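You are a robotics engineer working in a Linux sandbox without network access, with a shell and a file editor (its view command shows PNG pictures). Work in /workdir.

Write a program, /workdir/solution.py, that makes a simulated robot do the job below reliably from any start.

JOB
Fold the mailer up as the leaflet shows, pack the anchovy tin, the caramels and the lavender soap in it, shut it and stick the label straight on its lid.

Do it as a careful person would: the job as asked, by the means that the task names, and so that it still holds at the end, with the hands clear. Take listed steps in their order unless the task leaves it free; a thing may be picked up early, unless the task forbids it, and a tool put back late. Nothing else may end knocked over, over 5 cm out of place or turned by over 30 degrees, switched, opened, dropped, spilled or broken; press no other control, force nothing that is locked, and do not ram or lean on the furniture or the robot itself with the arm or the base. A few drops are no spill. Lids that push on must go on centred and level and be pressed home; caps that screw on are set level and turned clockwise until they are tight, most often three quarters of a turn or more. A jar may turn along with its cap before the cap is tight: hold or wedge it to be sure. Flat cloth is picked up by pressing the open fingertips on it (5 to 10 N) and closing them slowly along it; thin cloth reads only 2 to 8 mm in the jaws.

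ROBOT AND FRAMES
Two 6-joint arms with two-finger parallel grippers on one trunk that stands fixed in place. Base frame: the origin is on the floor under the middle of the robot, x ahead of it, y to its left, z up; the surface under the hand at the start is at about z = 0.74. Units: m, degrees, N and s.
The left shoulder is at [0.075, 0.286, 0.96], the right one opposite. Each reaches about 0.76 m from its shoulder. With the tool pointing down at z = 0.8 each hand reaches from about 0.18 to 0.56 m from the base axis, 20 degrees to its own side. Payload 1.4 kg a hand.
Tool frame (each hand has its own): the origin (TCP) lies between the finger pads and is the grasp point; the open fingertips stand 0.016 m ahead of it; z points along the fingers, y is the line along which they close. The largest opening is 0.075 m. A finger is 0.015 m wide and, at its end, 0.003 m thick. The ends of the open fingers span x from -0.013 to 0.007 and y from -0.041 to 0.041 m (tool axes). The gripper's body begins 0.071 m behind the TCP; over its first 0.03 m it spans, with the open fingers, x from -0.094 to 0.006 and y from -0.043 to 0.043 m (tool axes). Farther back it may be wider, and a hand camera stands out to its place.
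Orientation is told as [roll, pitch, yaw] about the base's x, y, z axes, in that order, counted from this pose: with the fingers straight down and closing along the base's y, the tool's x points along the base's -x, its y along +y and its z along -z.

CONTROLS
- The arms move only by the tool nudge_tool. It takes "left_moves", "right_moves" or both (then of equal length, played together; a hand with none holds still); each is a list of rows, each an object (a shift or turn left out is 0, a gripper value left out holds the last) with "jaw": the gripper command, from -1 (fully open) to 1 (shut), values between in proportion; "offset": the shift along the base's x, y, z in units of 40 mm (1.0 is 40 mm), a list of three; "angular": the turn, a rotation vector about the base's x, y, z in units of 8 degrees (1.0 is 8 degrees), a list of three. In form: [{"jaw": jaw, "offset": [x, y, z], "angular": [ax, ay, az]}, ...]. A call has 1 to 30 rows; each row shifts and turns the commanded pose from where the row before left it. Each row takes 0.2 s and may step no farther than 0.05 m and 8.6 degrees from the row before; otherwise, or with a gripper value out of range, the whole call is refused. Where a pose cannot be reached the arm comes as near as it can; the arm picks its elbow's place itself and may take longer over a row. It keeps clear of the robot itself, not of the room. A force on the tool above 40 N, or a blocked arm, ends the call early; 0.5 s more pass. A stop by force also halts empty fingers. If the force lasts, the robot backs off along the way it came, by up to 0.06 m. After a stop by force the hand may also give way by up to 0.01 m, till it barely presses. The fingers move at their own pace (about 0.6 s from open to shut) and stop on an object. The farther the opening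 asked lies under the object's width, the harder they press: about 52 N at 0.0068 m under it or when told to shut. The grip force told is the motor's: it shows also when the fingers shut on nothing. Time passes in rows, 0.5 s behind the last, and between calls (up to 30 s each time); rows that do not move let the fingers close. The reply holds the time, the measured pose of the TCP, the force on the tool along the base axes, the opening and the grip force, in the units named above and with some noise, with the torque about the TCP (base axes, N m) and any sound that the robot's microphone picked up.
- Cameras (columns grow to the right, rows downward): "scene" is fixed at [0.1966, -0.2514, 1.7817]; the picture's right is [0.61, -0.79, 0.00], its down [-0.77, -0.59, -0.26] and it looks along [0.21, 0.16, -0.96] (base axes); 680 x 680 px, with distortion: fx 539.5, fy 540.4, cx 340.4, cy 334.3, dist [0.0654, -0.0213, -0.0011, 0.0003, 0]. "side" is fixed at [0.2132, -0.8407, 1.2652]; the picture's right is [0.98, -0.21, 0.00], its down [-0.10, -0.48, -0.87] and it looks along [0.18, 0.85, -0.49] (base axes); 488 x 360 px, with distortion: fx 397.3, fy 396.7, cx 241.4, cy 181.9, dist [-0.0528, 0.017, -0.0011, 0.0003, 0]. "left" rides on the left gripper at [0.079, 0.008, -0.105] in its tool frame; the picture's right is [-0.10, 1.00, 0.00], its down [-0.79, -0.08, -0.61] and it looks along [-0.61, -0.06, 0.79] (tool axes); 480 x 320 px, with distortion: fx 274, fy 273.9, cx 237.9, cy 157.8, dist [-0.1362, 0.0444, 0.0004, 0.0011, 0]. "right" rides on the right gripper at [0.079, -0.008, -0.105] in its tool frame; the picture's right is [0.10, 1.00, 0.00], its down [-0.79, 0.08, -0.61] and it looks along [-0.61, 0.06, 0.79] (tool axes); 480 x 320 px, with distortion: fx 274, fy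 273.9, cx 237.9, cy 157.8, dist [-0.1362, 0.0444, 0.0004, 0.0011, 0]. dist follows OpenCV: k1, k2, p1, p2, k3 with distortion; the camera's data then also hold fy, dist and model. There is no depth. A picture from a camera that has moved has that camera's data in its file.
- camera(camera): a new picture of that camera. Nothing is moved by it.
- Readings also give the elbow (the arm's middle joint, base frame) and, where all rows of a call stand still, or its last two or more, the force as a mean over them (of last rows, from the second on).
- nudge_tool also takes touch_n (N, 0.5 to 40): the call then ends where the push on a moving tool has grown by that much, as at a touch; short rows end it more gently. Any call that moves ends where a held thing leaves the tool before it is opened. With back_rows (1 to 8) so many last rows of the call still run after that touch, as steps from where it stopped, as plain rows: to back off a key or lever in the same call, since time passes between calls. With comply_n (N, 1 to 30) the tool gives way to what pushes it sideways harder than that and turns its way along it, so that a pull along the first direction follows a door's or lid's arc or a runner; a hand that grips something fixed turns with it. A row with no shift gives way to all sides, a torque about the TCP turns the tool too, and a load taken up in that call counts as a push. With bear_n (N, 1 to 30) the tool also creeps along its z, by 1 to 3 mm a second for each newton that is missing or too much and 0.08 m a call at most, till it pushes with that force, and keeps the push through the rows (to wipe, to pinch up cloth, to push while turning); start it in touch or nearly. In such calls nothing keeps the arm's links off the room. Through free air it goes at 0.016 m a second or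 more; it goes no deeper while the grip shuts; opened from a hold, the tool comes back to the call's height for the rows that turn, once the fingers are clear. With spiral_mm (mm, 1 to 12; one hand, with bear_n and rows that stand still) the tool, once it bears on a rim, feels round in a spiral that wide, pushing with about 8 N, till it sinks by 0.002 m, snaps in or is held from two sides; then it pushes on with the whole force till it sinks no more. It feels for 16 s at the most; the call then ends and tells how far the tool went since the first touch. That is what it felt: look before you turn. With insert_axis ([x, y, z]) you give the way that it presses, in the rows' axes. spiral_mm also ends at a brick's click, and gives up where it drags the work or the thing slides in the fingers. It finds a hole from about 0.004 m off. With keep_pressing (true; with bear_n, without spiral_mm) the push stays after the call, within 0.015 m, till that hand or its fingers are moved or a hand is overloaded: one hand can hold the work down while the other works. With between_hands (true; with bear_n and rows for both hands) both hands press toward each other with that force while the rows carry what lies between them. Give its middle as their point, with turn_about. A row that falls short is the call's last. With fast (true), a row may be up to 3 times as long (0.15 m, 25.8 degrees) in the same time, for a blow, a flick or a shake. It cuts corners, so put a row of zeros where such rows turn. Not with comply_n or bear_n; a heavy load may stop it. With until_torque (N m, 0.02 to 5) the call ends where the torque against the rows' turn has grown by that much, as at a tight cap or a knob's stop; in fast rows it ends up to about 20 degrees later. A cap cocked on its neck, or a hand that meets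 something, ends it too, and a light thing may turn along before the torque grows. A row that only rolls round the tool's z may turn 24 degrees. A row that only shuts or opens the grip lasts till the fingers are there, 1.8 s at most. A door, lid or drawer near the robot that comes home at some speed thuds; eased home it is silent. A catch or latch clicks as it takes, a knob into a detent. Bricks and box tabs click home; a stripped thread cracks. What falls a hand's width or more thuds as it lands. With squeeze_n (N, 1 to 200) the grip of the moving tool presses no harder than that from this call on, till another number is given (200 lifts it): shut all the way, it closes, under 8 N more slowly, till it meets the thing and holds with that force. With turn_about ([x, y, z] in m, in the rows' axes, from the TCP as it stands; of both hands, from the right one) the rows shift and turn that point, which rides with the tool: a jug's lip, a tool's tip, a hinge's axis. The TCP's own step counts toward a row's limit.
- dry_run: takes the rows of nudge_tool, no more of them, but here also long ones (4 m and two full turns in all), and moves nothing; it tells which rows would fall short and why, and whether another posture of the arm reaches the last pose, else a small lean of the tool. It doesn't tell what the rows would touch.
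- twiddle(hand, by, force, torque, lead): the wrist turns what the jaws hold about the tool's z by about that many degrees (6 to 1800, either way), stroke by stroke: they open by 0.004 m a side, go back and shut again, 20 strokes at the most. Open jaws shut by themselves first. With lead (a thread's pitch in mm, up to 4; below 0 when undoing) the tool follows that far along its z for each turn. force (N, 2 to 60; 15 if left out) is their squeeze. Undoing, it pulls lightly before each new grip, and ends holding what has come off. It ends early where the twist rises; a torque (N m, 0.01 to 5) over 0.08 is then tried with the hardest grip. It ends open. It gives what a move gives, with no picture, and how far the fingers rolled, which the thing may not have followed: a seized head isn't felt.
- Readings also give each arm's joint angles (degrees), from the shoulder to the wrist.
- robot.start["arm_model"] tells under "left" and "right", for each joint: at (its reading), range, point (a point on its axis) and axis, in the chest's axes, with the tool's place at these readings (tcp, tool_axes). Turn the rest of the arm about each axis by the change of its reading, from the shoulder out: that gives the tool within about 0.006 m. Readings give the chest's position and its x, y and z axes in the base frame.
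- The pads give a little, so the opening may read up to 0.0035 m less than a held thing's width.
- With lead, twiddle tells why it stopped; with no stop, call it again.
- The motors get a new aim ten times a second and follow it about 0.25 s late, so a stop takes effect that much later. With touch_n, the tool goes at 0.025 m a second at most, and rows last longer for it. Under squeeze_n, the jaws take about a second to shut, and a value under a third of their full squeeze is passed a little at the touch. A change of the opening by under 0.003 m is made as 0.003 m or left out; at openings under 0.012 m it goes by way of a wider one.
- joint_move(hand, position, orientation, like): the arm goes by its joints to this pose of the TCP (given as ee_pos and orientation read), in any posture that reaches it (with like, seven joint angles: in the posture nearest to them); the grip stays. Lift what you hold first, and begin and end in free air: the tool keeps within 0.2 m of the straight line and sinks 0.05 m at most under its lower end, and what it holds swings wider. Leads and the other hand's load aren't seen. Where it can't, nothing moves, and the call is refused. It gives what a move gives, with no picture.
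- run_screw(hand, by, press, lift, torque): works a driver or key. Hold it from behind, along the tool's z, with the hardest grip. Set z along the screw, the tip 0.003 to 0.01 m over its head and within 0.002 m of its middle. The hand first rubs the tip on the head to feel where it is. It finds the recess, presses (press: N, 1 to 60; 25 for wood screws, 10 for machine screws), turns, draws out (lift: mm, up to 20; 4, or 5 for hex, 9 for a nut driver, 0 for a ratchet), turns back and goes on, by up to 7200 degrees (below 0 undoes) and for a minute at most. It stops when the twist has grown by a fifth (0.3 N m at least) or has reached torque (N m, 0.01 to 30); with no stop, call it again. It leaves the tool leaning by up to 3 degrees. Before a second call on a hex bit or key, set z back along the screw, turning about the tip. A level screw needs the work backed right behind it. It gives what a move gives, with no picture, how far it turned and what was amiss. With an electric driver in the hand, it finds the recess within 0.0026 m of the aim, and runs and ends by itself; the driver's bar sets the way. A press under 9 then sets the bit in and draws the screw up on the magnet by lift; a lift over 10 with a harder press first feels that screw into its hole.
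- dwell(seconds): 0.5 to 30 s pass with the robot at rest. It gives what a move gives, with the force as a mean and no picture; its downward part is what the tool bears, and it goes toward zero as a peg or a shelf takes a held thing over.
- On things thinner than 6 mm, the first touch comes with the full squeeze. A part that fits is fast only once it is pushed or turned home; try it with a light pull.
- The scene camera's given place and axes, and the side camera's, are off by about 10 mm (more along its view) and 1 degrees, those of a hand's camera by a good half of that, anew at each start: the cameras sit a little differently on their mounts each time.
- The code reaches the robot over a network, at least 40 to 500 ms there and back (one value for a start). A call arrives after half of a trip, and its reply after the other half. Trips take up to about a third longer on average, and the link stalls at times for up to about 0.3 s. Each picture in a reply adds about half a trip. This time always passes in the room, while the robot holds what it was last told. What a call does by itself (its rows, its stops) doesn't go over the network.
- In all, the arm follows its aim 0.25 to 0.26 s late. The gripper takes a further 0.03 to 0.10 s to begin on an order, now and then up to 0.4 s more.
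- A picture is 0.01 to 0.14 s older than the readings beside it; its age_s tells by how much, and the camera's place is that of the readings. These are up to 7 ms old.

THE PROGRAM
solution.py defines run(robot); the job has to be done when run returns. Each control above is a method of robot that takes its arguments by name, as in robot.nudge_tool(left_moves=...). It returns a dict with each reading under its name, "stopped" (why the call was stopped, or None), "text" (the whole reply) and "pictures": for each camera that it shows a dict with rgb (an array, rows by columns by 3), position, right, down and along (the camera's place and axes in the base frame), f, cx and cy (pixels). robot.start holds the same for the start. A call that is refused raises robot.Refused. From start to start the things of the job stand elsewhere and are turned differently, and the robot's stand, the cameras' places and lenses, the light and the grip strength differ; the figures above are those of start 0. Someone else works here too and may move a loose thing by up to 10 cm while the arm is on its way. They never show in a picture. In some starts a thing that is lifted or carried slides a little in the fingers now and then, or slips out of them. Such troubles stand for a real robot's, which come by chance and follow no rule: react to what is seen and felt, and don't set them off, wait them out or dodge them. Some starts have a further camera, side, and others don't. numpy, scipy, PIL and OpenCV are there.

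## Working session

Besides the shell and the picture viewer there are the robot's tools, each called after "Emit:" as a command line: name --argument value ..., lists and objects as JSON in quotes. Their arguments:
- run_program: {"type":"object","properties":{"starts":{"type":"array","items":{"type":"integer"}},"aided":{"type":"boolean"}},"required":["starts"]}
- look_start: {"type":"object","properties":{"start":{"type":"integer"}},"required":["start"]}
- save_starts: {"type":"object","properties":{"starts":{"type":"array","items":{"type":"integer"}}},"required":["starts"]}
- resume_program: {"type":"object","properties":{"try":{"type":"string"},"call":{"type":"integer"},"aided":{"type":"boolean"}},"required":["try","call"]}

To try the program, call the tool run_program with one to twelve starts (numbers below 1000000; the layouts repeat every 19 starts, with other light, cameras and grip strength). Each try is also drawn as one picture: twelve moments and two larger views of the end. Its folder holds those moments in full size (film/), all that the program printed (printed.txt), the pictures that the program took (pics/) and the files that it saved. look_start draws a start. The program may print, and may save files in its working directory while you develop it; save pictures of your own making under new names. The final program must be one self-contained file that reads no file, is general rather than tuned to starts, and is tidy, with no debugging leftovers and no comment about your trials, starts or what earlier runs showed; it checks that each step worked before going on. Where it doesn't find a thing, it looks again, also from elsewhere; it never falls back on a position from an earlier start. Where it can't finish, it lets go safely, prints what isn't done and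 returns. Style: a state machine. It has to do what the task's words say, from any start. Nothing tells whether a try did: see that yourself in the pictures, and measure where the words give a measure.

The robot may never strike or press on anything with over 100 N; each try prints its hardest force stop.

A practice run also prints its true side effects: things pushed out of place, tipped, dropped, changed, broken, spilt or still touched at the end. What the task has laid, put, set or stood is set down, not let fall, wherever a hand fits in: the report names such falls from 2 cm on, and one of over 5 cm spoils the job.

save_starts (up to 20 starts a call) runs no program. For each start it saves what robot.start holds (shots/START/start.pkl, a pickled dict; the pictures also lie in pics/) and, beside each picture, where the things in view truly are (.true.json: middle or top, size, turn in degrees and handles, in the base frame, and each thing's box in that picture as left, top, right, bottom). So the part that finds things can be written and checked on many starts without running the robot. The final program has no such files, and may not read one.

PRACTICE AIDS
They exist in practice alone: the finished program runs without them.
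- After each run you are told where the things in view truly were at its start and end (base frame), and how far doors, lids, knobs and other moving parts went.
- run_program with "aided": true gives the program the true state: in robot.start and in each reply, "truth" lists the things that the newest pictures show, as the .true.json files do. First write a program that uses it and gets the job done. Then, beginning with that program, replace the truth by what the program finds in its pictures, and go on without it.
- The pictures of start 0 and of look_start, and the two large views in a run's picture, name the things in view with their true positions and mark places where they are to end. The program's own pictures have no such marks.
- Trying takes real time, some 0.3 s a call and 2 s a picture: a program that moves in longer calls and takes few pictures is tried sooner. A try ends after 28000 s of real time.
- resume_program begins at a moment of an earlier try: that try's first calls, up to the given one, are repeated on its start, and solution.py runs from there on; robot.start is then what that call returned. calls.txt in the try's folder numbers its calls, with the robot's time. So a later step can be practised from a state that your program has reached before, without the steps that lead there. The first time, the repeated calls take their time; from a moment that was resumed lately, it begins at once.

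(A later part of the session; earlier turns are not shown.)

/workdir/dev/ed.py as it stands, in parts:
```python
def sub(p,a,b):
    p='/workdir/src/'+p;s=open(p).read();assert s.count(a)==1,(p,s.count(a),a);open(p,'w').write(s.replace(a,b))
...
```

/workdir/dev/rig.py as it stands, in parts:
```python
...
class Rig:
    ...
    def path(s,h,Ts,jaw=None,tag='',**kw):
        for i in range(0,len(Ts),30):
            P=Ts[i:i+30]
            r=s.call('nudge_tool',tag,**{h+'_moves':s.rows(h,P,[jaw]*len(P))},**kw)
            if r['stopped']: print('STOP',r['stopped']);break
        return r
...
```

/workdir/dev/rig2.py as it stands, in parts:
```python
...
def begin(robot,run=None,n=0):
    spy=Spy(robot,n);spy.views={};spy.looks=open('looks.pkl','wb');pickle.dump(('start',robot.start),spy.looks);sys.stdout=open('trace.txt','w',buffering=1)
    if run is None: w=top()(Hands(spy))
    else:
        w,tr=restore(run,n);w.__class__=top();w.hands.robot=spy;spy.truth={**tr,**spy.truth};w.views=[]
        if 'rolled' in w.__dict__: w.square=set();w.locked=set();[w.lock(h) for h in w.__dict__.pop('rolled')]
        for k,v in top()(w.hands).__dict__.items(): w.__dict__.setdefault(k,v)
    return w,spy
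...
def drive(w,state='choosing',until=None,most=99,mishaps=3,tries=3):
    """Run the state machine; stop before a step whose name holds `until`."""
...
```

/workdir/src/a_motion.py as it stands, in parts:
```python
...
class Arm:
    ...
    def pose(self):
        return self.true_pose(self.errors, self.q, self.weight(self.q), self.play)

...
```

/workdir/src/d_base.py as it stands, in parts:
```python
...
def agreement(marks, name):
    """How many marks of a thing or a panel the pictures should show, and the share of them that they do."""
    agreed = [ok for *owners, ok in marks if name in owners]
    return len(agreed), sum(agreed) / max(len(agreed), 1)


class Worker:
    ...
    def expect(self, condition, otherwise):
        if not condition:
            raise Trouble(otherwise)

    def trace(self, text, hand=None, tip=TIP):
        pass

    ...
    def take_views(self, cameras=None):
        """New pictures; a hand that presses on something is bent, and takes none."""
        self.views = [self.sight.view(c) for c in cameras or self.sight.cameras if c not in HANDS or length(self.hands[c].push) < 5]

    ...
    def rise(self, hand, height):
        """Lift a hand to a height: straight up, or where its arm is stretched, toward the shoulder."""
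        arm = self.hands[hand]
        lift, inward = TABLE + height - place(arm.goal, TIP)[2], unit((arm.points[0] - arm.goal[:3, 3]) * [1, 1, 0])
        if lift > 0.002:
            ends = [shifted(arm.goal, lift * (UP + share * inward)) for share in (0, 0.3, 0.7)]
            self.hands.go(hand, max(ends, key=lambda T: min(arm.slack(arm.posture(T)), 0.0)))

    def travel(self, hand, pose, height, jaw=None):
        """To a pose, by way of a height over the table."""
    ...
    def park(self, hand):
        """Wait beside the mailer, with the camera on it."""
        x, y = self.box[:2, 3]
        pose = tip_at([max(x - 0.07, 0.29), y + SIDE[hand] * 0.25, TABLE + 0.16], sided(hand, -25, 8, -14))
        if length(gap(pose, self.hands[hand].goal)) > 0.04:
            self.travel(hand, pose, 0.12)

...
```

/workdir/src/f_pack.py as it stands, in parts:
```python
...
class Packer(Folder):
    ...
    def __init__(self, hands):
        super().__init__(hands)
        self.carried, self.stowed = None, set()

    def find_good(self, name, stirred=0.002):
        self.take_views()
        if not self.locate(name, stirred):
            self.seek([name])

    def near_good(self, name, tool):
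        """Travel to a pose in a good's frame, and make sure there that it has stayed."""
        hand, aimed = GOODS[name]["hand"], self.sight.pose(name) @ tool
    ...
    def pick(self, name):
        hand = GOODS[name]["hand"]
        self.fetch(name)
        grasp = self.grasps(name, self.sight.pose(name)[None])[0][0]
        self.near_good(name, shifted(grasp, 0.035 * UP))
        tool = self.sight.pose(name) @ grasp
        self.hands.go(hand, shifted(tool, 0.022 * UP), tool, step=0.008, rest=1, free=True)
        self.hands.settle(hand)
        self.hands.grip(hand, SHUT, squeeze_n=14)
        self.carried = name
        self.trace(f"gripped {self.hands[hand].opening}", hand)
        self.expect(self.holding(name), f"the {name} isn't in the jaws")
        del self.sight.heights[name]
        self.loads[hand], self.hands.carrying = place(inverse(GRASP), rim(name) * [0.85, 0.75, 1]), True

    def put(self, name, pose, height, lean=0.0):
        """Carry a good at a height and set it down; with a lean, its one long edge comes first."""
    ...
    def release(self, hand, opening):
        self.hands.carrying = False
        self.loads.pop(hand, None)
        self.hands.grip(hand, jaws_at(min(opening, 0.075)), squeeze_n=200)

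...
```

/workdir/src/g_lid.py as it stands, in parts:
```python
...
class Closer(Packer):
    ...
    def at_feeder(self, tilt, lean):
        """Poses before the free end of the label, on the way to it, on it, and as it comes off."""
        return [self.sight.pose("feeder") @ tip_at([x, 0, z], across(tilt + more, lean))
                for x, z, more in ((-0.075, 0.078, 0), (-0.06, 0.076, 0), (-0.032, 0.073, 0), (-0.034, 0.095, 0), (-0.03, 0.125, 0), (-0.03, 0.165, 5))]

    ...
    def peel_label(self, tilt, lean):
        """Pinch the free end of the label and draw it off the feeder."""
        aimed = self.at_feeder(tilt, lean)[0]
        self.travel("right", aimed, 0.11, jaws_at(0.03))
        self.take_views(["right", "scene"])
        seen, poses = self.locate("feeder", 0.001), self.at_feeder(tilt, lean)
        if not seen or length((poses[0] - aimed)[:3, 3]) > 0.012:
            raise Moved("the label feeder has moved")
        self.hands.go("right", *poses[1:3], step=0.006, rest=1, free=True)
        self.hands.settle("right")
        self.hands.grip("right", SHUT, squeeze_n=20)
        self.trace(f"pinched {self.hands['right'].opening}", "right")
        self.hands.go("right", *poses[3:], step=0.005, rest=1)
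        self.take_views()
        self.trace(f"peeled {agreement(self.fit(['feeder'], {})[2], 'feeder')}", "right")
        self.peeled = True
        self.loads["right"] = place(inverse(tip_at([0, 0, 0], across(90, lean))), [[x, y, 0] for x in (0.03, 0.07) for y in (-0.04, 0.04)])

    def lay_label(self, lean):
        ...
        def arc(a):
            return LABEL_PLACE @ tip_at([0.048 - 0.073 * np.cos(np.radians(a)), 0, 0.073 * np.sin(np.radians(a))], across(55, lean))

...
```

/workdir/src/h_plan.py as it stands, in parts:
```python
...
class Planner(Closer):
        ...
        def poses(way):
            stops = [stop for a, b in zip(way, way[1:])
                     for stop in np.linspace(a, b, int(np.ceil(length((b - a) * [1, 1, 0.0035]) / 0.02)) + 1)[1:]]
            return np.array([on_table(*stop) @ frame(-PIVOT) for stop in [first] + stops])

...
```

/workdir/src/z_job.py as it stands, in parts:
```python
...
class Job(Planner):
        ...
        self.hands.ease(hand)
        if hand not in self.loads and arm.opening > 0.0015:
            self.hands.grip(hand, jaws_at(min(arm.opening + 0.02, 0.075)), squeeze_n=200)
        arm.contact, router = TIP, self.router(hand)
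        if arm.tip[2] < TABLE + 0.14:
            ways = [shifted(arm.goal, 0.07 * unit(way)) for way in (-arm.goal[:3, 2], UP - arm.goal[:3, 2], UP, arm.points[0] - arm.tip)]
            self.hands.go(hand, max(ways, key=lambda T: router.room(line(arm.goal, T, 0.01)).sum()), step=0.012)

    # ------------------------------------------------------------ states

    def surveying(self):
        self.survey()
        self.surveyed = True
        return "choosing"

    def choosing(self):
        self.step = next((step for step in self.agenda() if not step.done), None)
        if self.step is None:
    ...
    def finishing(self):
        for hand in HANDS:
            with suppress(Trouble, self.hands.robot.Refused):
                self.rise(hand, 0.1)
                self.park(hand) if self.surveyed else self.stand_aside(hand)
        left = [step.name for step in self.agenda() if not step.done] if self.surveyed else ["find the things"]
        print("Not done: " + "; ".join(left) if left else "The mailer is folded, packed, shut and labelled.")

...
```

```bash
cd /workdir; cat dev/ed.py; python3 - <<'E'
import sys; sys.path.insert(0,'dev')
from ed import *
sub('g_lid.py','[0.048 - 0.073 * np.cos(np.radians(a))','[0.041 - 0.073 * np.cos(np.radians(a))')
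sub('g_lid.py','''        self.take_views()
        self.trace(f"peeled {agreement(self.fit(['feeder'], {})[2], 'feeder')}", "right")
        self.peeled = True
''','''        self.take_views()
        left = agreement(self.fit(["feeder"], {})[2], "feeder")[1]
        self.trace(f"peeled {left}", "right")
        self.expect(left < 0.5, "the label has stayed on the feeder")
        self.peeled = True
''')
sub('g_lid.py','''        self.hands.go("right", *poses[1:3], step=0.006, rest=1, free=True)''','''        self.hands.go("right", *poses[1:3], step=0.006, rest=1, free=True)''')
sub('f_pack.py','self.carried, self.stowed = None, set()','self.carried, self.origin, self.stowed = None, None, set()')
sub('f_pack.py','        self.carried = name\n','        self.carried, self.origin = name, self.sight.pose(name)\n')
sub('z_job.py','''    # ------------------------------------------------------------ states
''','''    def put_back(self, hand):
        """Set what a hand still holds down where it came from."""
        if self.hands.carrying:
            self.put(self.carried, self.origin, 0.095)
        else:
            self.travel(hand, self.at_feeder(*self.pinch)[3], 0.16)
            self.release(hand, 0.03)

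    # ------------------------------------------------------------ states
''')
sub('z_job.py','''                self.rise(hand, 0.1)
                self.park(hand) if''','''                if hand in self.loads:
                    self.put_back(hand)
                self.rise(hand, 0.1)
                self.park(hand) if''')
E
python3 dev/smoke.py | tail -5; cat dev/smoke.py; cat dev/brief.sh; cat dev/b1.sh
```

```text
def sub(p,a,b):
    p='/workdir/src/'+p;s=open(p).read();assert s.count(a)==1,(p,s.count(a),a);open(p,'w').write(s.replace(a,b))
def cut(p,a,b,new):
    """replace from the start of a up to the start of b"""
    p='/workdir/src/'+p;s=open(p).read();assert s.count(a)==1,(p,s.count(a),a);i=s.index(a);j=s.index(b,i+1) if b else len(s);open(p,'w').write(s[:i]+new+s[j:])
crease the front and back walls [8, 8]; raise the back wall [51, 33]; stand the back wall up [56, 42]; stand the front wall up [36, 28]; fold the right front ear in [32]; fold the left front ear in [30]; fold the right back ear in [33]; fold the left back ear in [38]; raise the right side [40]; roll the right side in [41, 41]; raise the left side [62]; roll the left side in [42, 42]; pack the anchovy tin [60]; pack the caramels [60]; pack the lavender soap [62]; fold the right wing in [44]; fold the left wing in [54]; crease the tuck flap [28]; shut the lid [15]; stick the label on [27]; 
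"""Rehearse every step from an early snapshot: catches slips of the pen"""
import sys;sys.path.insert(0,'/workdir/dev')
from rig2 import *
n=min(int(f.split('_')[-1][:-4]) for f in glob.glob('/workdir/runs/077_start5/ctx_*.pkl'))
w,tr=restore('077_start5',n);w.__class__=top()
w.hands.robot=types.SimpleNamespace(start={"pictures":{}},n=0)
for k,v in top()(w.hands).__dict__.items(): w.__dict__.setdefault(k,v)
steps=w.agenda()
for s,ways in zip(steps,w.rehearsals(steps)): print(s.name,[round(w.margins(x,on_table(.385,0,0)[None])[0]*1e3) for x in ways],end='; ')
print()
# one line a step: the step, calls, what was measured afterwards
for d in /workdir/runs/$1*; do echo "## $(basename $d)"; f=$d/trace.txt; [ -f $f ] || f=$d/printed.txt
python - $f <<'P'
import sys,re
out=[];cur=None
for l in open(sys.argv[1]):
    l=l.strip();m=re.match(r'\[(\d+)\] (.*)',l);t=m[2] if m else l
    if t.startswith('=='):
        w=re.sub(r'np.float64\((\d+)\.\d+\)',r'\1',t[3:]);w=re.sub(r" the|'|,\)|\)",'',w);cur=[f'{m[1]} {w}',{},[]];out.append(cur);continue
    if cur is None: cur=['survey',{},[]];out.append(cur)
    if t.startswith('SEE mailer'):
        for k,v in re.findall(r' ([A-Z]+)=(\S+)',t): cur[1][k]=v
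        if 'UNSEEN' in t and 'UNSEEN' not in cur[2]: cur[2].append('UNSEEN')
    elif t.startswith('room ') and int(t.split()[2])<3: cur[2].append(t)
    elif t.startswith(('!!','STOPPED','to ','clearing','>>','Not done','END','The mailer','Traceback')) or 'Error' in t: cur[2].append(t[:110])
for c in out: print(c[0],'|',' '.join(f'{k}={v}' for k,v in c[1].items()),'|','; '.join(c[2][:7]+c[2][7:][-1:]))
P
done
# b1.sh RUN start.. : brief of single starts, from a step on (env FROM)
r=$1; shift; for s in "$@"; do bash /workdir/dev/brief.sh ${r}_start$s 2>&1 | awk -v s="## ${r}_start$s" '/^## /{p=($0==s)} p' | sed -E "s/stopped in row [0-9]+ //g; s/the commanded pose is[^;]*//g; s/'//g; s/STOPPED [^!]*!!/!!/g; s/out of reach, approached as far as the arm can/short/g" | awk -v f="${FROM:-survey}" 'NR==1||p||index($0,f){print; if(NR>1)p=1}' | cut -c1-${W:-330}; done
```

```bash
cd /workdir; cat > solution.py <<'E'
import sys; sys.path.insert(0,'/workdir/dev')
from rig2 import *
def run(robot):
    w,spy=begin(robot); drive(w,'surveying',mishaps=8,tries=4)
E
```

```text
(no output)
```

Emit:
run_program --starts '[0,1,2,3,4,6,7,8,9,10,11,13]' --aided true

```text
start 0: the program ran to its end; ended at 1591 s after 1097 calls; force stops 0; side effects: none; picture: runs/095_start0/film.png
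truly, at the start (base frame, m): mailer middle [0.416, -0.055, 0.741], turned -89.0 degrees; anchovy tin middle [0.647, 0.217, 0.749], turned 6.0 degrees; mailer inside top [0.42, -0.055, 0.743], turned -89.0 degrees; caramels middle [0.363, 0.35, 0.749], turned -70.0 degrees; lavender soap middle [0.34, -0.371, 0.749], turned -23.0 degrees; label middle [0.469, -0.357, 0.815], turned -68.0 degrees; mailer right front ear middle [0.329, -0.178, 0.741], turned to -0.0 degrees (shut 90.0, open 0.0); mailer right outer wall middle [0.418, -0.185, 0.741], turned to -0.0 degrees (shut 90.0, open 0.0); mailer right wall top middle [0.419, -0.22, 0.741], turned to 0.0 degrees (shut 90.0, open 0.0); mailer right inner wall middle [0.42, -0.254, 0.741], turned to 0.0 degrees (shut 90.0, open 0.0); mailer front wall middle [0.326, -0.057, 0.741], turned to 0.0 degrees (shut 90.0, open 0.0); mailer right back ear middle [0.507, -0.174, 0.741], turned to 0.0 degrees (shut 90.0, open 0.0); mailer left front ear middle [0.324, 0.064, 0.741], turned to -0.0 degrees (shut 90.0, open 0.0); label feeder middle [0.503, -0.344, 0.777], turned -68.0 degrees; mailer back wall middle [0.507, -0.053, 0.741], turned to -0.0 degrees (shut 90.0, open 0.0); mailer left outer wall middle [0.413, 0.075, 0.741], turned to -0.0 degrees (shut 90.0, open 0.0)
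truly, at the end (base frame, m): mailer middle [0.396, -0.085, 0.741], turned -81.0 degrees; label middle [0.405, -0.099, 0.804], turned -83.0 degrees; mailer left wall top middle [0.381, 0.009, 0.804], turned to 93.8 degrees (shut 90.0, open 0.0); mailer right wall top middle [0.41, -0.179, 0.804], turned to 92.8 degrees (shut 90.0, open 0.0); mailer left outer wall middle [0.38, 0.013, 0.773], turned to 89.6 degrees (shut 90.0, open 0.0); mailer left lid wing middle [0.383, 0.002, 0.779], turned to 89.0 degrees (shut 90.0, open 0.0); mailer left inner wall middle [0.381, 0.005, 0.773], turned to 85.5 degrees (shut 90.0, open 0.0); mailer right outer wall middle [0.411, -0.182, 0.773], turned to 89.6 degrees (shut 90.0, open 0.0); label feeder middle [0.503, -0.344, 0.777], turned -68.0 degrees; mailer right inner wall middle [0.41, -0.175, 0.773], turned to 86.5 degrees (shut 90.0, open 0.0); mailer right lid wing middle [0.409, -0.168, 0.779], turned to 95.6 degrees (shut 90.0, open 0.0); mailer lid middle [0.396, -0.085, 0.802], turned to 91.2 degrees (shut 90.0, open 0.0); mailer front wall middle [0.337, -0.094, 0.773], turned to 89.3 degrees (shut 90.0, open 0.0); mailer tuck flap middle [0.34, -0.094, 0.772], turned to 88.4 degrees (shut 90.0, open 0.0); mailer back wall middle [0.453, -0.076, 0.773], turned to 91.1 degrees (shut 90.0, open 0.0)
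truly, parts that move: mailer right front ear turns from 90 (shut) to 0 (open) degrees: -0 at the start, -18.6 to 142.1 on the way, 89.5 at the end; mailer right outer wall turns from 90 (shut) to 0 (open) degrees: -0 at the start, -0 to 90.9 on the way, 89.6 at the end; mailer right wall top turns from 90 (shut) to 0 (open) degrees: 0 at the start, 0 to 94.1 on the way, 92.8 at the end; mailer right inner wall turns from 90 (shut) to 0 (open) degrees: 0 at the start, -0.1 to 109.6 on the way, 86.5 at the end; mailer front wall turns from 90 (shut) to 0 (open) degrees: 0 at the start, 0 to 143.1 on the way, 89.3 at the end; mailer right back ear turns from 90 (shut) to 0 (open) degrees: 0 at the start, -21.2 to 138.5 on the way, 89.5 at the end; mailer left front ear turns from 90 (shut) to 0 (open) degrees: -0 at the start, -18.6 to 144.1 on the way, 89.5 at the end; mailer back wall turns from 90 (shut) to 0 (open) degrees: -0 at the start, -0 to 100.4 on the way, 91.1 at the end
/workdir/src/c_sight.py:365: RuntimeWarning: divide by zero encountered in divide
  shape = np.where(shape > 0, 0.5 / (shape > 0).sum(), shape * 0.5 / (shape < 0).sum()).astype(np.float32)

start 1: the program ran to its end; ended at 567 s after 290 calls; force stops 0; side effects: none; picture: runs/095_start1/film.png
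truly, at the start (base frame, m): mailer middle [0.272, 0.178, 0.741], turned -104.0 degrees; anchovy tin middle [0.459, 0.404, 0.749], turned -3.0 degrees; mailer inside top [0.275, 0.177, 0.743], turned -104.0 degrees; caramels middle [0.498, 0.548, 0.749], turned -111.0 degrees; lavender soap middle [0.343, -0.112, 0.749], turned -152.0 degrees; label middle [0.464, -0.121, 0.815], turned -120.0 degrees; mailer right wall top middle [0.232, 0.018, 0.741], turned to 0.0 degrees (shut 90.0, open 0.0); mailer right outer wall middle [0.24, 0.052, 0.741], turned to -0.0 degrees (shut 90.0, open 0.0); mailer right inner wall middle [0.223, -0.015, 0.741], turned to 0.0 degrees (shut 90.0, open 0.0); mailer right back ear middle [0.329, 0.039, 0.741], turned to 0.0 degrees (shut 90.0, open 0.0); mailer right front ear middle [0.156, 0.082, 0.741], turned to -0.0 degrees (shut 90.0, open 0.0); mailer right lid wing middle [0.42, 0.028, 0.741], turned to 0.0 degrees (shut 90.0, open 0.0); mailer back wall middle [0.36, 0.156, 0.741], turned to -0.0 degrees (shut 90.0, open 0.0); mailer left wall top middle [0.311, 0.338, 0.741], turned to 0.0 degrees (shut 90.0, open 0.0); mailer left inner wall middle [0.32, 0.371, 0.741], turned to 0.0 degrees (shut 90.0, open 0.0); mailer left outer wall middle [0.303, 0.304, 0.741], turned to -0.0 degrees (shut 90.0, open 0.0)
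truly, at the end (base frame, m): mailer middle [0.357, 0.158, 0.742], turned -53.0 degrees; anchovy tin middle [0.361, 0.581, 0.749], turned -3.0 degrees; mailer inside top [0.36, 0.161, 0.743], turned -53.0 degrees; caramels middle [0.498, 0.548, 0.749], turned -111.0 degrees; lavender soap middle [0.343, -0.112, 0.749], turned -152.0 degrees; label middle [0.464, -0.121, 0.815], turned -120.0 degrees; mailer left lid wing middle [0.42, 0.343, 0.806], turned to 0.1 degrees (shut 90.0, open 0.0); mailer left back ear middle [0.352, 0.306, 0.758], turned to 0.0 degrees (shut 90.0, open 0.0); mailer left inner wall middle [0.238, 0.318, 0.743], turned to -0.0 degrees (shut 90.0, open 0.0); mailer right front ear middle [0.359, 0.008, 0.744], turned to 0.0 degrees (shut 90.0, open 0.0); mailer left wall top middle [0.258, 0.29, 0.742], turned to -0.0 degrees (shut 90.0, open 0.0); mailer left outer wall middle [0.279, 0.262, 0.742], turned to 0.7 degrees (shut 90.0, open 0.0); label feeder middle [0.496, -0.139, 0.777], turned -120.0 degrees; mailer lid middle [0.486, 0.255, 0.806], turned to 0.2 degrees (shut 90.0, open 0.0); mailer right wall top middle [0.456, 0.026, 0.742], turned to 0.4 degrees (shut 90.0, open 0.0); mailer front wall middle [0.285, 0.104, 0.744], turned to 5.3 degrees (shut 90.0, open 0.0)
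truly, parts that move: mailer right wall top turns from 90 (shut) to 0 (open) degrees: 0 at the start, 0 to 0.5 on the way, 0.4 at the end; mailer right outer wall turns from 90 (shut) to 0 (open) degrees: -0 at the start, -0 to 3.2 on the way, 0.4 at the end; mailer right inner wall turns from 90 (shut) to 0 (open) degrees: 0 at the start, 0 to 0 on the way, 0 at the end; mailer right back ear turns from 90 (shut) to 0 (open) degrees: 0 at the start, 0 to 0.4 on the way, 0.4 at the end; mailer right front ear turns from 90 (shut) to 0 (open) degrees: -0 at the start, -0 to -0 on the way, 0 at the end; mailer right lid wing turns from 90 (shut) to 0 (open) degrees: 0 at the start, 0 to 0 on the way, 0 at the end; mailer back wall turns from 90 (shut) to 0 (open) degrees: -0 at the start, -0 to 69.2 on the way, 32.2 at the end; mailer left wall top turns from 90 (shut) to 0 (open) degrees: 0 at the start, 0 to 0 on the way, -0 at the end

start 2: the program ran to its end; ended at 1879 s after 1277 calls; force stops 0; side effects: none; picture: runs/095_start2/film.png
truly, at the start (base frame, m): mailer middle [0.342, 0.137, 0.741], turned -54.0 degrees; anchovy tin middle [0.638, 0.305, 0.749], turned -92.0 degrees; mailer inside top [0.345, 0.139, 0.743], turned -54.0 degrees; caramels middle [0.456, 0.469, 0.749], turned -97.0 degrees; lavender soap middle [0.386, -0.253, 0.749], turned -18.0 degrees; label middle [0.552, -0.222, 0.815], turned -113.0 degrees; mailer left back ear middle [0.343, 0.287, 0.741], turned to 0.0 degrees (shut 90.0, open 0.0); mailer right front ear middle [0.341, -0.013, 0.741], turned to -0.0 degrees (shut 90.0, open 0.0); mailer left outer wall middle [0.266, 0.242, 0.741], turned to -0.0 degrees (shut 90.0, open 0.0); mailer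 back wall middle [0.415, 0.19, 0.741], turned to -0.0 degrees (shut 90.0, open 0.0); mailer left wall top middle [0.245, 0.271, 0.741], turned to 0.0 degrees (shut 90.0, open 0.0); mailer left inner wall middle [0.225, 0.298, 0.741], turned to 0.0 degrees (shut 90.0, open 0.0); mailer left front ear middle [0.199, 0.183, 0.741], turned to -0.0 degrees (shut 90.0, open 0.0); mailer right wall top middle [0.438, 0.003, 0.741], turned to 0.0 degrees (shut 90.0, open 0.0); mailer left lid wing middle [0.423, 0.332, 0.741], turned to 0.0 degrees (shut 90.0, open 0.0); mailer right outer wall middle [0.418, 0.032, 0.741], turned to -0.0 degrees (shut 90.0, open 0.0)
truly, at the end (base frame, m): label middle [0.403, -0.035, 0.804], turned -97.0 degrees; mailer right wall top middle [0.394, -0.108, 0.804], turned to 92.7 degrees (shut 90.0, open 0.0); mailer right outer wall middle [0.394, -0.111, 0.773], turned to 89.6 degrees (shut 90.0, open 0.0); mailer right inner wall middle [0.395, -0.104, 0.773], turned to 86.7 degrees (shut 90.0, open 0.0); mailer right lid wing middle [0.396, -0.098, 0.779], turned to 93.5 degrees (shut 90.0, open 0.0); label feeder middle [0.586, -0.237, 0.777], turned -113.0 degrees; mailer back wall middle [0.464, -0.021, 0.773], turned to 91.1 degrees (shut 90.0, open 0.0); mailer lid middle [0.407, -0.013, 0.802], turned to 91.2 degrees (shut 90.0, open 0.0); mailer left wall top middle [0.418, 0.081, 0.804], turned to 92.9 degrees (shut 90.0, open 0.0); mailer tuck flap middle [0.35, -0.006, 0.772], turned to 88.4 degrees (shut 90.0, open 0.0); mailer front wall middle [0.347, -0.006, 0.773], turned to 89.3 degrees (shut 90.0, open 0.0); mailer left outer wall middle [0.419, 0.084, 0.773], turned to 89.6 degrees (shut 90.0, open 0.0); mailer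 left lid wing middle [0.418, 0.073, 0.779], turned to 89.0 degrees (shut 90.0, open 0.0); mailer left inner wall middle [0.418, 0.077, 0.773], turned to 86.4 degrees (shut 90.0, open 0.0); leaflet middle [0.81, 0.036, 0.873], turned -86.0 degrees
truly, parts that move: mailer left back ear turns from 90 (shut) to 0 (open) degrees: 0 at the start, -21.2 to 142.5 on the way, 89.8 at the end; mailer right front ear turns from 90 (shut) to 0 (open) degrees: -0 at the start, -27.3 to 140.7 on the way, 89.5 at the end; mailer left outer wall turns from 90 (shut) to 0 (open) degrees: -0 at the start, -0 to 90.4 on the way, 89.6 at the end; mailer back wall turns from 90 (shut) to 0 (open) degrees: -0 at the start, -0 to 100.2 on the way, 91.1 at the end; mailer left wall top turns from 90 (shut) to 0 (open) degrees: 0 at the start, -0.2 to 98.3 on the way, 92.9 at the end; mailer left inner wall turns from 90 (shut) to 0 (open) degrees: 0 at the start, 0 to 107.4 on the way, 86.4 at the end; mailer left front ear turns from 90 (shut) to 0 (open) degrees: -0 at the start, -27.3 to 141.1 on the way, 89.5 at the end; mailer right wall top turns from 90 (shut) to 0 (open) degrees: 0 at the start, 0 to 94 on the way, 92.7 at the end
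/workdir/src/c_sight.py:365: RuntimeWarning: divide by zero encountered in divide
  shape = np.where(shape > 0, 0.5 / (shape > 0).sum(), shape * 0.5 / (shape < 0).sum()).astype(np.float32)

start 3: the program ran to its end; ended at 2582 s after 1464 calls; force stops 1, the hardest at 40 N; side effects: none; picture: runs/095_start3/film.png
truly, at the start (base frame, m): mailer middle [0.393, -0.038, 0.741], turned 59.0 degrees; anchovy tin middle [0.454, 0.213, 0.749], turned 57.0 degrees; mailer inside top [0.389, -0.035, 0.743], turned 59.0 degrees; caramels middle [0.236, 0.249, 0.749], turned 161.0 degrees; lavender soap middle [0.434, -0.362, 0.749], turned -96.0 degrees; label middle [0.518, -0.377, 0.815], turned -102.0 degrees; mailer lid middle [0.239, 0.055, 0.741], turned to -0.0 degrees (shut 90.0, open 0.0); mailer right lid wing middle [0.295, 0.15, 0.741], turned to 0.0 degrees (shut 90.0, open 0.0); mailer left outer wall middle [0.326, -0.149, 0.741], turned to -0.0 degrees (shut 90.0, open 0.0); mailer left wall top middle [0.308, -0.179, 0.741], turned to 0.0 degrees (shut 90.0, open 0.0); mailer left inner wall middle [0.29, -0.208, 0.741], turned to 0.0 degrees (shut 90.0, open 0.0); mailer left back ear middle [0.254, -0.096, 0.741], turned to 0.0 degrees (shut 90.0, open 0.0); mailer tuck flap middle [0.166, 0.099, 0.741], turned to -0.0 degrees (shut 90.0, open 0.0); mailer back wall middle [0.315, 0.009, 0.741], turned to -0.0 degrees (shut 90.0, open 0.0); mailer right back ear middle [0.379, 0.112, 0.741], turned to 0.0 degrees (shut 90.0, open 0.0); mailer left front ear middle [0.407, -0.187, 0.741], turned to -0.0 degrees (shut 90.0, open 0.0)
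truly, at the end (base frame, m): mailer middle [0.376, -0.003, 0.741], turned -102.0 degrees; label middle [0.375, -0.026, 0.804], turned -100.0 degrees; label feeder middle [0.554, -0.385, 0.777], turned -102.0 degrees; mailer left wall top middle [0.395, 0.09, 0.804], turned to 94.2 degrees (shut 90.0, open 0.0); mailer left outer wall middle [0.396, 0.094, 0.773], turned to 89.6 degrees (shut 90.0, open 0.0); mailer left inner wall middle [0.395, 0.087, 0.773], turned to 85.1 degrees (shut 90.0, open 0.0); mailer left lid wing middle [0.394, 0.08, 0.779], turned to 95.6 degrees (shut 90.0, open 0.0); mailer right wall top middle [0.357, -0.096, 0.804], turned to 92.9 degrees (shut 90.0, open 0.0); mailer right outer wall middle [0.357, -0.1, 0.773], turned to 89.6 degrees (shut 90.0, open 0.0); mailer right inner wall middle [0.358, -0.093, 0.773], turned to 86.4 degrees (shut 90.0, open 0.0); mailer front wall middle [0.318, 0.009, 0.773], turned to 89.4 degrees (shut 90.0, open 0.0); mailer tuck flap middle [0.321, 0.008, 0.772], turned to 88.2 degrees (shut 90.0, open 0.0); mailer lid middle [0.377, -0.003, 0.802], turned to 91.4 degrees (shut 90.0, open 0.0); mailer back wall middle [0.434, -0.015, 0.773], turned to 90.7 degrees (shut 90.0, open 0.0); leaflet middle [0.758, -0.046, 0.873], turned -94.0 degrees
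truly, parts that move: mailer lid turns from 90 (shut) to 0 (open) degrees: -0 at the start, -16.1 to 91.5 on the way, 91.4 at the end; mailer right lid wing turns from 90 (shut) to 0 (open) degrees: 0 at the start, 0 to 159.4 on the way, 94.9 at the end; mailer left outer wall turns from 90 (shut) to 0 (open) degrees: -0 at the start, -0 to 90.4 on the way, 89.6 at the end; mailer left wall top turns from 90 (shut) to 0 (open) degrees: 0 at the start, -0.1 to 98.3 on the way, 94.2 at the end; mailer left inner wall turns from 90 (shut) to 0 (open) degrees: 0 at the start, 0 to 109.6 on the way, 85.1 at the end; mailer left back ear turns from 90 (shut) to 0 (open) degrees: 0 at the start, -18.7 to 136.8 on the way, 89.5 at the end; mailer tuck flap turns from 90 (shut) to 0 (open) degrees: -0 at the start, -0.9 to 115.6 on the way, 88.2 at the end; mailer back wall turns from 90 (shut) to 0 (open) degrees: -0 at the start, -0 to 125.4 on the way, 90.7 at the end
/workdir/src/c_sight.py:365: RuntimeWarning: divide by zero encountered in divide
  shape = np.where(shape > 0, 0.5 / (shape > 0).sum(), shape * 0.5 / (shape < 0).sum()).astype(np.float32)

start 4: the program ran to its end; ended at 696 s after 446 calls; force stops 0; side effects: none; picture: runs/095_start4/film.png
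truly, at the start (base frame, m): mailer middle [0.262, 0.04, 0.741], turned -99.0 degrees; anchovy tin middle [0.199, 0.458, 0.749], turned -31.0 degrees; mailer inside top [0.266, 0.039, 0.743], turned -99.0 degrees; caramels middle [0.388, 0.367, 0.749], turned 9.0 degrees; lavender soap middle [0.271, -0.293, 0.749], turned 42.0 degrees; label middle [0.389, -0.264, 0.815], turned -83.0 degrees; mailer right outer wall middle [0.241, -0.088, 0.741], turned to -0.0 degrees (shut 90.0, open 0.0); mailer right back ear middle [0.33, -0.094, 0.741], turned to 0.0 degrees (shut 90.0, open 0.0); mailer right wall top middle [0.235, -0.123, 0.741], turned to 0.0 degrees (shut 90.0, open 0.0); mailer back wall middle [0.352, 0.025, 0.741], turned to -0.0 degrees (shut 90.0, open 0.0); mailer right inner wall middle [0.23, -0.157, 0.741], turned to 0.0 degrees (shut 90.0, open 0.0); mailer right front ear middle [0.154, -0.065, 0.741], turned to -0.0 degrees (shut 90.0, open 0.0); mailer front wall middle [0.173, 0.055, 0.741], turned to 0.0 degrees (shut 90.0, open 0.0); mailer left outer wall middle [0.283, 0.168, 0.741], turned to -0.0 degrees (shut 90.0, open 0.0); mailer left wall top middle [0.289, 0.202, 0.741], turned to 0.0 degrees (shut 90.0, open 0.0); mailer right lid wing middle [0.422, -0.098, 0.741], turned to 0.0 degrees (shut 90.0, open 0.0)
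truly, at the end (base frame, m): mailer middle [0.365, 0.186, 0.742], turned -48.0 degrees; anchovy tin middle [0.199, 0.458, 0.749], turned -31.0 degrees; mailer inside top [0.368, 0.189, 0.743], turned -48.0 degrees; caramels middle [0.353, 0.636, 0.749], turned 9.0 degrees; lavender soap middle [0.271, -0.293, 0.749], turned 42.0 degrees; label middle [0.389, -0.264, 0.815], turned -83.0 degrees; mailer left back ear middle [0.349, 0.336, 0.742], turned to 0.2 degrees (shut 90.0, open 0.0); mailer left inner wall middle [0.231, 0.333, 0.742], turned to -0.0 degrees (shut 90.0, open 0.0); mailer left lid wing middle [0.424, 0.389, 0.742], turned to 0.1 degrees (shut 90.0, open 0.0); mailer right front ear middle [0.381, 0.037, 0.742], turned to 0.0 degrees (shut 90.0, open 0.0); mailer left wall top middle [0.254, 0.308, 0.742], turned to -0.0 degrees (shut 90.0, open 0.0); mailer left outer wall middle [0.278, 0.282, 0.742], turned to 0.2 degrees (shut 90.0, open 0.0); mailer front wall middle [0.299, 0.125, 0.742], turned to 0.1 degrees (shut 90.0, open 0.0); label feeder middle [0.426, -0.26, 0.777], turned -83.0 degrees; mailer right outer wall middle [0.453, 0.09, 0.742], turned to 0.1 degrees (shut 90.0, open 0.0); mailer right wall top middle [0.477, 0.065, 0.742], turned to 0.1 degrees (shut 90.0, open 0.0)
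truly, parts that move: mailer right outer wall turns from 90 (shut) to 0 (open) degrees: -0 at the start, -0 to 0.3 on the way, 0.1 at the end; mailer right back ear turns from 90 (shut) to 0 (open) degrees: 0 at the start, 0 to 0.1 on the way, 0.1 at the end; mailer right wall top turns from 90 (shut) to 0 (open) degrees: 0 at the start, 0 to 0.1 on the way, 0.1 at the end; mailer back wall turns from 90 (shut) to 0 (open) degrees: -0 at the start, -0 to 2.1 on the way, -0 at the end; mailer right inner wall turns from 90 (shut) to 0 (open) degrees: 0 at the start, 0 to 0 on the way, -0 at the end; mailer right front ear turns from 90 (shut) to 0 (open) degrees: -0 at the start, -0 to -0 on the way, 0 at the end; mailer front wall turns from 90 (shut) to 0 (open) degrees: 0 at the start, 0 to 0.2 on the way, 0.1 at the end; mailer left outer wall turns from 90 (shut) to 0 (open) degrees: -0 at the start, -0 to 0.4 on the way, 0.2 at the end

start 6: the program ran to its end; ended at 1248 s after 812 calls; force stops 3, the hardest at 44 N; side effects: none; picture: runs/095_start6/film.png
truly, at the start (base frame, m): mailer middle [0.464, 0.114, 0.741], turned -84.0 degrees; anchovy tin middle [0.453, 0.552, 0.749], turned -162.0 degrees; mailer inside top [0.468, 0.114, 0.743], turned -84.0 degrees; caramels middle [0.615, 0.441, 0.749], turned 95.0 degrees; lavender soap middle [0.48, -0.251, 0.749], turned 53.0 degrees; label middle [0.619, -0.147, 0.815], turned -84.0 degrees; mailer left inner wall middle [0.444, 0.312, 0.741], turned to 0.0 degrees (shut 90.0, open 0.0); mailer left wall top middle [0.447, 0.278, 0.741], turned to 0.0 degrees (shut 90.0, open 0.0); mailer right inner wall middle [0.484, -0.085, 0.741], turned to 0.0 degrees (shut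 90.0, open 0.0); mailer left front ear middle [0.363, 0.225, 0.741], turned to -0.0 degrees (shut 90.0, open 0.0)
truly, at the end (base frame, m): mailer middle [0.409, -0.015, 0.742], turned -82.0 degrees; anchovy tin middle [0.453, 0.552, 0.749], turned -162.0 degrees; mailer inside top [0.413, -0.015, 0.743], turned -82.0 degrees; caramels middle [0.616, 0.438, 0.749], turned 95.0 degrees; lavender soap middle [0.554, -0.431, 0.749], turned 53.0 degrees; label middle [0.619, -0.147, 0.815], turned -84.0 degrees; mailer left inner wall middle [0.383, 0.182, 0.742], turned to -0.0 degrees (shut 90.0, open 0.0); mailer right wall top middle [0.427, -0.153, 0.794], turned to 19.3 degrees (shut 90.0, open 0.0); mailer right inner wall middle [0.424, -0.131, 0.818], turned to 67.9 degrees (shut 90.0, open 0.0); mailer left lid wing middle [0.467, 0.104, 0.862], turned to -1.5 degrees (shut 90.0, open 0.0); mailer left wall top middle [0.387, 0.148, 0.742], turned to 0.6 degrees (shut 90.0, open 0.0); mailer right front ear middle [0.386, -0.117, 0.774], turned to 83.2 degrees (shut 90.0, open 0.0); mailer left front ear middle [0.36, 0.078, 0.774], turned to 82.2 degrees (shut 90.0, open 0.0); mailer left outer wall middle [0.392, 0.114, 0.741], turned to -0.0 degrees (shut 90.0, open 0.0); mailer right outer wall middle [0.425, -0.132, 0.766], turned to 51.3 degrees (shut 90.0, open 0.0); mailer left back ear middle [0.432, 0.088, 0.774], turned to 80.5 degrees (shut 90.0, open 0.0)
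truly, parts that move: mailer left inner wall turns from 90 (shut) to 0 (open) degrees: 0 at the start, 0 to 0 on the way, -0 at the end; mailer left wall top turns from 90 (shut) to 0 (open) degrees: 0 at the start, 0 to 0.6 on the way, 0.6 at the end; mailer right inner wall turns from 90 (shut) to 0 (open) degrees: 0 at the start, 0 to 113.3 on the way, 67.9 at the end; mailer left front ear turns from 90 (shut) to 0 (open) degrees: -0 at the start, -21.3 to 140.6 on the way, 82.2 at the end; mailer right wall top turns from 90 (shut) to 0 (open) degrees: 0 at the start, -0.6 to 75 on the way, 19.3 at the end; mailer left outer wall turns from 90 (shut) to 0 (open) degrees: -0 at the start, -0 to 3 on the way, -0 at the end; mailer right front ear turns from 90 (shut) to 0 (open) degrees: -0 at the start, -21.3 to 140.6 on the way, 83.2 at the end; mailer left back ear turns from 90 (shut) to 0 (open) degrees: 0 at the start, -17 to 143.6 on the way, 80.5 at the end

start 7: the program ran to its end; ended at 2389 s after 1322 calls; force stops 1, the hardest at 40 N; side effects: none; picture: runs/095_start7/film.png
truly, at the start (base frame, m): mailer middle [0.379, 0.076, 0.741], turned -93.0 degrees; anchovy tin middle [0.377, 0.377, 0.749], turned 27.0 degrees; mailer inside top [0.383, 0.076, 0.743], turned -93.0 degrees; caramels middle [0.592, 0.329, 0.749], turned -65.0 degrees; lavender soap middle [0.614, -0.123, 0.749], turned -94.0 degrees; label middle [0.432, -0.218, 0.815], turned -64.0 degrees; mailer left front ear middle [0.296, 0.201, 0.742], turned to 0.0 degrees (shut 90.0, open 0.0); mailer front wall middle [0.289, 0.08, 0.741], turned to -0.0 degrees (shut 90.0, open 0.0); mailer left outer wall middle [0.385, 0.206, 0.742], turned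 to 0.0 degrees (shut 90.0, open 0.0); mailer left wall top middle [0.387, 0.241, 0.742], turned to -0.0 degrees (shut 90.0, open 0.0); mailer left inner wall middle [0.388, 0.275, 0.742], turned to -0.0 degrees (shut 90.0, open 0.0); mailer left back ear middle [0.474, 0.193, 0.742], turned to 0.0 degrees (shut 90.0, open 0.0); mailer right front ear middle [0.285, -0.041, 0.741], turned to -0.0 degrees (shut 90.0, open 0.0); mailer back wall middle [0.47, 0.072, 0.741], turned to 0.0 degrees (shut 90.0, open 0.0); label feeder middle [0.465, -0.202, 0.777], turned -64.0 degrees; mailer right outer wall middle [0.374, -0.054, 0.741], turned to 0.0 degrees (shut 90.0, open 0.0)
truly, at the end (base frame, m): mailer middle [0.376, -0.009, 0.741], turned -97.0 degrees; label middle [0.433, -0.232, 0.815], turned -66.0 degrees; mailer right wall top middle [0.364, -0.103, 0.804], turned to 92.2 degrees (shut 90.0, open 0.0); mailer left wall top middle [0.387, 0.086, 0.804], turned to 93.1 degrees (shut 90.0, open 0.0); mailer right outer wall middle [0.364, -0.106, 0.773], turned to 89.6 degrees (shut 90.0, open 0.0); label feeder middle [0.467, -0.216, 0.777], turned -66.0 degrees; mailer right inner wall middle [0.365, -0.099, 0.773], turned to 87.1 degrees (shut 90.0, open 0.0); mailer right lid wing middle [0.366, -0.095, 0.779], turned to 91.1 degrees (shut 90.0, open 0.0); mailer left outer wall middle [0.388, 0.089, 0.773], turned to 89.6 degrees (shut 90.0, open 0.0); mailer left inner wall middle [0.387, 0.082, 0.773], turned to 86.2 degrees (shut 90.0, open 0.0); mailer left lid wing middle [0.387, 0.077, 0.779], turned to 92.0 degrees (shut 90.0, open 0.0); mailer front wall middle [0.317, -0.001, 0.773], turned to 89.6 degrees (shut 90.0, open 0.0); mailer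 tuck flap middle [0.32, -0.002, 0.772], turned to 88.1 degrees (shut 90.0, open 0.0); mailer lid middle [0.377, -0.009, 0.802], turned to 91.5 degrees (shut 90.0, open 0.0); mailer back wall middle [0.434, -0.016, 0.773], turned to 90.8 degrees (shut 90.0, open 0.0)
truly, parts that move: mailer left front ear turns from 90 (shut) to 0 (open) degrees: 0 at the start, -13.5 to 140 on the way, 89.5 at the end; mailer front wall turns from 90 (shut) to 0 (open) degrees: -0 at the start, -0 to 141.3 on the way, 89.6 at the end; mailer left outer wall turns from 90 (shut) to 0 (open) degrees: 0 at the start, 0 to 90.4 on the way, 89.6 at the end; mailer left wall top turns from 90 (shut) to 0 (open) degrees: -0 at the start, -0.2 to 98.3 on the way, 93.1 at the end; mailer left inner wall turns from 90 (shut) to 0 (open) degrees: -0 at the start, -0 to 106.8 on the way, 86.2 at the end; mailer left back ear turns from 90 (shut) to 0 (open) degrees: 0 at the start, -19.1 to 138.5 on the way, 90 at the end; mailer right front ear turns from 90 (shut) to 0 (open) degrees: -0 at the start, -13.5 to 142.3 on the way, 89.5 at the end; mailer back wall turns from 90 (shut) to 0 (open) degrees: 0 at the start, 0 to 100.4 on the way, 90.8 at the end

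start 8: the program ran to its end; ended at 1928 s after 1271 calls; force stops 0; side effects: none; picture: runs/095_start8/film.png
truly, at the start (base frame, m): mailer middle [0.411, 0.067, 0.741], turned -118.0 degrees; anchovy tin middle [0.375, 0.447, 0.749], turned -127.0 degrees; mailer inside top [0.414, 0.065, 0.743], turned -118.0 degrees; caramels middle [0.614, 0.415, 0.749], turned 38.0 degrees; lavender soap middle [0.337, -0.286, 0.749], turned 137.0 degrees; label middle [0.565, -0.229, 0.815], turned -103.0 degrees; mailer left front ear middle [0.389, 0.215, 0.741], turned to -0.0 degrees (shut 90.0, open 0.0); mailer right front ear middle [0.275, 0.001, 0.741], turned to -0.0 degrees (shut 90.0, open 0.0); mailer right wall top middle [0.334, -0.079, 0.741], turned to 0.0 degrees (shut 90.0, open 0.0); mailer right outer wall middle [0.35, -0.048, 0.741], turned to -0.0 degrees (shut 90.0, open 0.0); mailer right inner wall middle [0.318, -0.109, 0.741], turned to 0.0 degrees (shut 90.0, open 0.0); mailer left wall top middle [0.488, 0.212, 0.741], turned to 0.0 degrees (shut 90.0, open 0.0); mailer left outer wall middle [0.472, 0.182, 0.741], turned to -0.0 degrees (shut 90.0, open 0.0); mailer left inner wall middle [0.504, 0.243, 0.741], turned to 0.0 degrees (shut 90.0, open 0.0); mailer front wall middle [0.331, 0.109, 0.741], turned to 0.0 degrees (shut 90.0, open 0.0); mailer right back ear middle [0.433, -0.082, 0.741], turned to 0.0 degrees (shut 90.0, open 0.0)
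truly, at the end (base frame, m): mailer middle [0.373, -0.004, 0.741], turned -95.0 degrees; label middle [0.372, -0.026, 0.804], turned -94.0 degrees; mailer right wall top middle [0.365, -0.099, 0.804], turned to 92.7 degrees (shut 90.0, open 0.0); mailer left wall top middle [0.38, 0.091, 0.804], turned to 93.6 degrees (shut 90.0, open 0.0); mailer right outer wall middle [0.365, -0.102, 0.773], turned to 89.6 degrees (shut 90.0, open 0.0); mailer right lid wing middle [0.366, -0.091, 0.779], turned to 90.2 degrees (shut 90.0, open 0.0); mailer right inner wall middle [0.365, -0.095, 0.773], turned to 86.6 degrees (shut 90.0, open 0.0); mailer left outer wall middle [0.381, 0.094, 0.773], turned to 89.6 degrees (shut 90.0, open 0.0); mailer left inner wall middle [0.38, 0.087, 0.773], turned to 85.8 degrees (shut 90.0, open 0.0); mailer left lid wing middle [0.38, 0.08, 0.779], turned to 95.3 degrees (shut 90.0, open 0.0); mailer lid middle [0.373, -0.004, 0.802], turned to 91.3 degrees (shut 90.0, open 0.0); mailer front wall middle [0.314, 0.001, 0.773], turned to 89.4 degrees (shut 90.0, open 0.0); mailer tuck flap middle [0.317, 0.001, 0.772], turned to 88.3 degrees (shut 90.0, open 0.0); mailer back wall middle [0.431, -0.009, 0.773], turned to 91.0 degrees (shut 90.0, open 0.0); label feeder middle [0.602, -0.237, 0.777], turned -103.0 degrees
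truly, parts that move: mailer left front ear turns from 90 (shut) to 0 (open) degrees: -0 at the start, -21.8 to 142.9 on the way, 89.5 at the end; mailer right front ear turns from 90 (shut) to 0 (open) degrees: -0 at the start, -21.8 to 140.9 on the way, 89.5 at the end; mailer right wall top turns from 90 (shut) to 0 (open) degrees: 0 at the start, 0 to 94 on the way, 92.7 at the end; mailer right outer wall turns from 90 (shut) to 0 (open) degrees: -0 at the start, -0 to 90.8 on the way, 89.6 at the end; mailer right inner wall turns from 90 (shut) to 0 (open) degrees: 0 at the start, 0 to 111.1 on the way, 86.6 at the end; mailer left wall top turns from 90 (shut) to 0 (open) degrees: 0 at the start, -0.2 to 98.2 on the way, 93.6 at the end; mailer left outer wall turns from 90 (shut) to 0 (open) degrees: -0 at the start, -0 to 90.4 on the way, 89.6 at the end; mailer left inner wall turns from 90 (shut) to 0 (open) degrees: 0 at the start, 0 to 107 on the way, 85.8 at the end

start 9: the program ran to its end; ended at 1511 s after 1059 calls; force stops 0; side effects: none; picture: runs/095_start9/film.png
truly, at the start (base frame, m): mailer middle [0.382, 0.047, 0.741], turned -116.0 degrees; anchovy tin middle [0.397, 0.31, 0.749], turned 29.0 degrees; mailer inside top [0.385, 0.045, 0.743], turned -116.0 degrees; caramels middle [0.633, 0.18, 0.749], turned 17.0 degrees; lavender soap middle [0.362, -0.424, 0.749], turned 20.0 degrees; label middle [0.63, -0.281, 0.815], turned -65.0 degrees; mailer front wall middle [0.301, 0.086, 0.741], turned to 0.0 degrees (shut 90.0, open 0.0); mailer right front ear middle [0.249, -0.023, 0.741], turned to -0.0 degrees (shut 90.0, open 0.0); mailer left front ear middle [0.354, 0.195, 0.741], turned to -0.0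 degrees (shut 90.0, open 0.0); mailer right outer wall middle [0.325, -0.07, 0.741], turned to -0.0 degrees (shut 90.0, open 0.0); mailer left outer wall middle [0.438, 0.164, 0.741], turned to -0.0 degrees (shut 90.0, open 0.0); mailer right wall top middle [0.31, -0.101, 0.741], turned to 0.0 degrees (shut 90.0, open 0.0); mailer left wall top middle [0.454, 0.195, 0.741], turned to 0.0 degrees (shut 90.0, open 0.0); mailer back wall middle [0.463, 0.008, 0.741], turned to -0.0 degrees (shut 90.0, open 0.0); mailer right inner wall middle [0.295, -0.132, 0.741], turned to 0.0 degrees (shut 90.0, open 0.0); mailer left inner wall middle [0.468, 0.226, 0.741], turned to 0.0 degrees (shut 90.0, open 0.0)
truly, at the end (base frame, m): label middle [0.392, -0.03, 0.804], turned -92.0 degrees; mailer right wall top middle [0.385, -0.105, 0.804], turned to 92.6 degrees (shut 90.0, open 0.0); mailer left wall top middle [0.397, 0.085, 0.804], turned to 93.4 degrees (shut 90.0, open 0.0); mailer right outer wall middle [0.384, -0.108, 0.773], turned to 89.6 degrees (shut 90.0, open 0.0); mailer right lid wing middle [0.386, -0.097, 0.779], turned to 89.3 degrees (shut 90.0, open 0.0); mailer right inner wall middle [0.385, -0.101, 0.773], turned to 86.7 degrees (shut 90.0, open 0.0); mailer left outer wall middle [0.397, 0.089, 0.773], turned to 89.6 degrees (shut 90.0, open 0.0); mailer left inner wall middle [0.397, 0.082, 0.773], turned to 85.9 degrees (shut 90.0, open 0.0); mailer left lid wing middle [0.397, 0.075, 0.779], turned to 95.0 degrees (shut 90.0, open 0.0); mailer lid middle [0.391, -0.01, 0.802], turned to 91.1 degrees (shut 90.0, open 0.0); mailer front wall middle [0.331, -0.006, 0.773], turned to 89.2 degrees (shut 90.0, open 0.0); mailer tuck flap middle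 [0.334, -0.006, 0.772], turned to 88.5 degrees (shut 90.0, open 0.0); mailer back wall middle [0.449, -0.013, 0.773], turned to 91.2 degrees (shut 90.0, open 0.0); label feeder middle [0.664, -0.266, 0.777], turned -65.0 degrees
truly, parts that move: mailer front wall turns from 90 (shut) to 0 (open) degrees: 0 at the start, 0 to 145.4 on the way, 89.2 at the end; mailer right front ear turns from 90 (shut) to 0 (open) degrees: -0 at the start, -24.9 to 140 on the way, 89.5 at the end; mailer left front ear turns from 90 (shut) to 0 (open) degrees: -0 at the start, -24.9 to 143.2 on the way, 89.5 at the end; mailer right outer wall turns from 90 (shut) to 0 (open) degrees: -0 at the start, -0 to 91.6 on the way, 89.6 at the end; mailer left outer wall turns from 90 (shut) to 0 (open) degrees: -0 at the start, -0 to 90.4 on the way, 89.6 at the end; mailer right wall top turns from 90 (shut) to 0 (open) degrees: 0 at the start, 0 to 94 on the way, 92.6 at the end; mailer left wall top turns from 90 (shut) to 0 (open) degrees: 0 at the start, -0.1 to 98.2 on the way, 93.4 at the end; mailer back wall turns from 90 (shut) to 0 (open) degrees: -0 at the start, -0 to 99.7 on the way, 91.2 at the end

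start 10: the program ran to its end; ended at 1781 s after 1213 calls; force stops 0; side effects: none; picture: runs/095_start10/film.png
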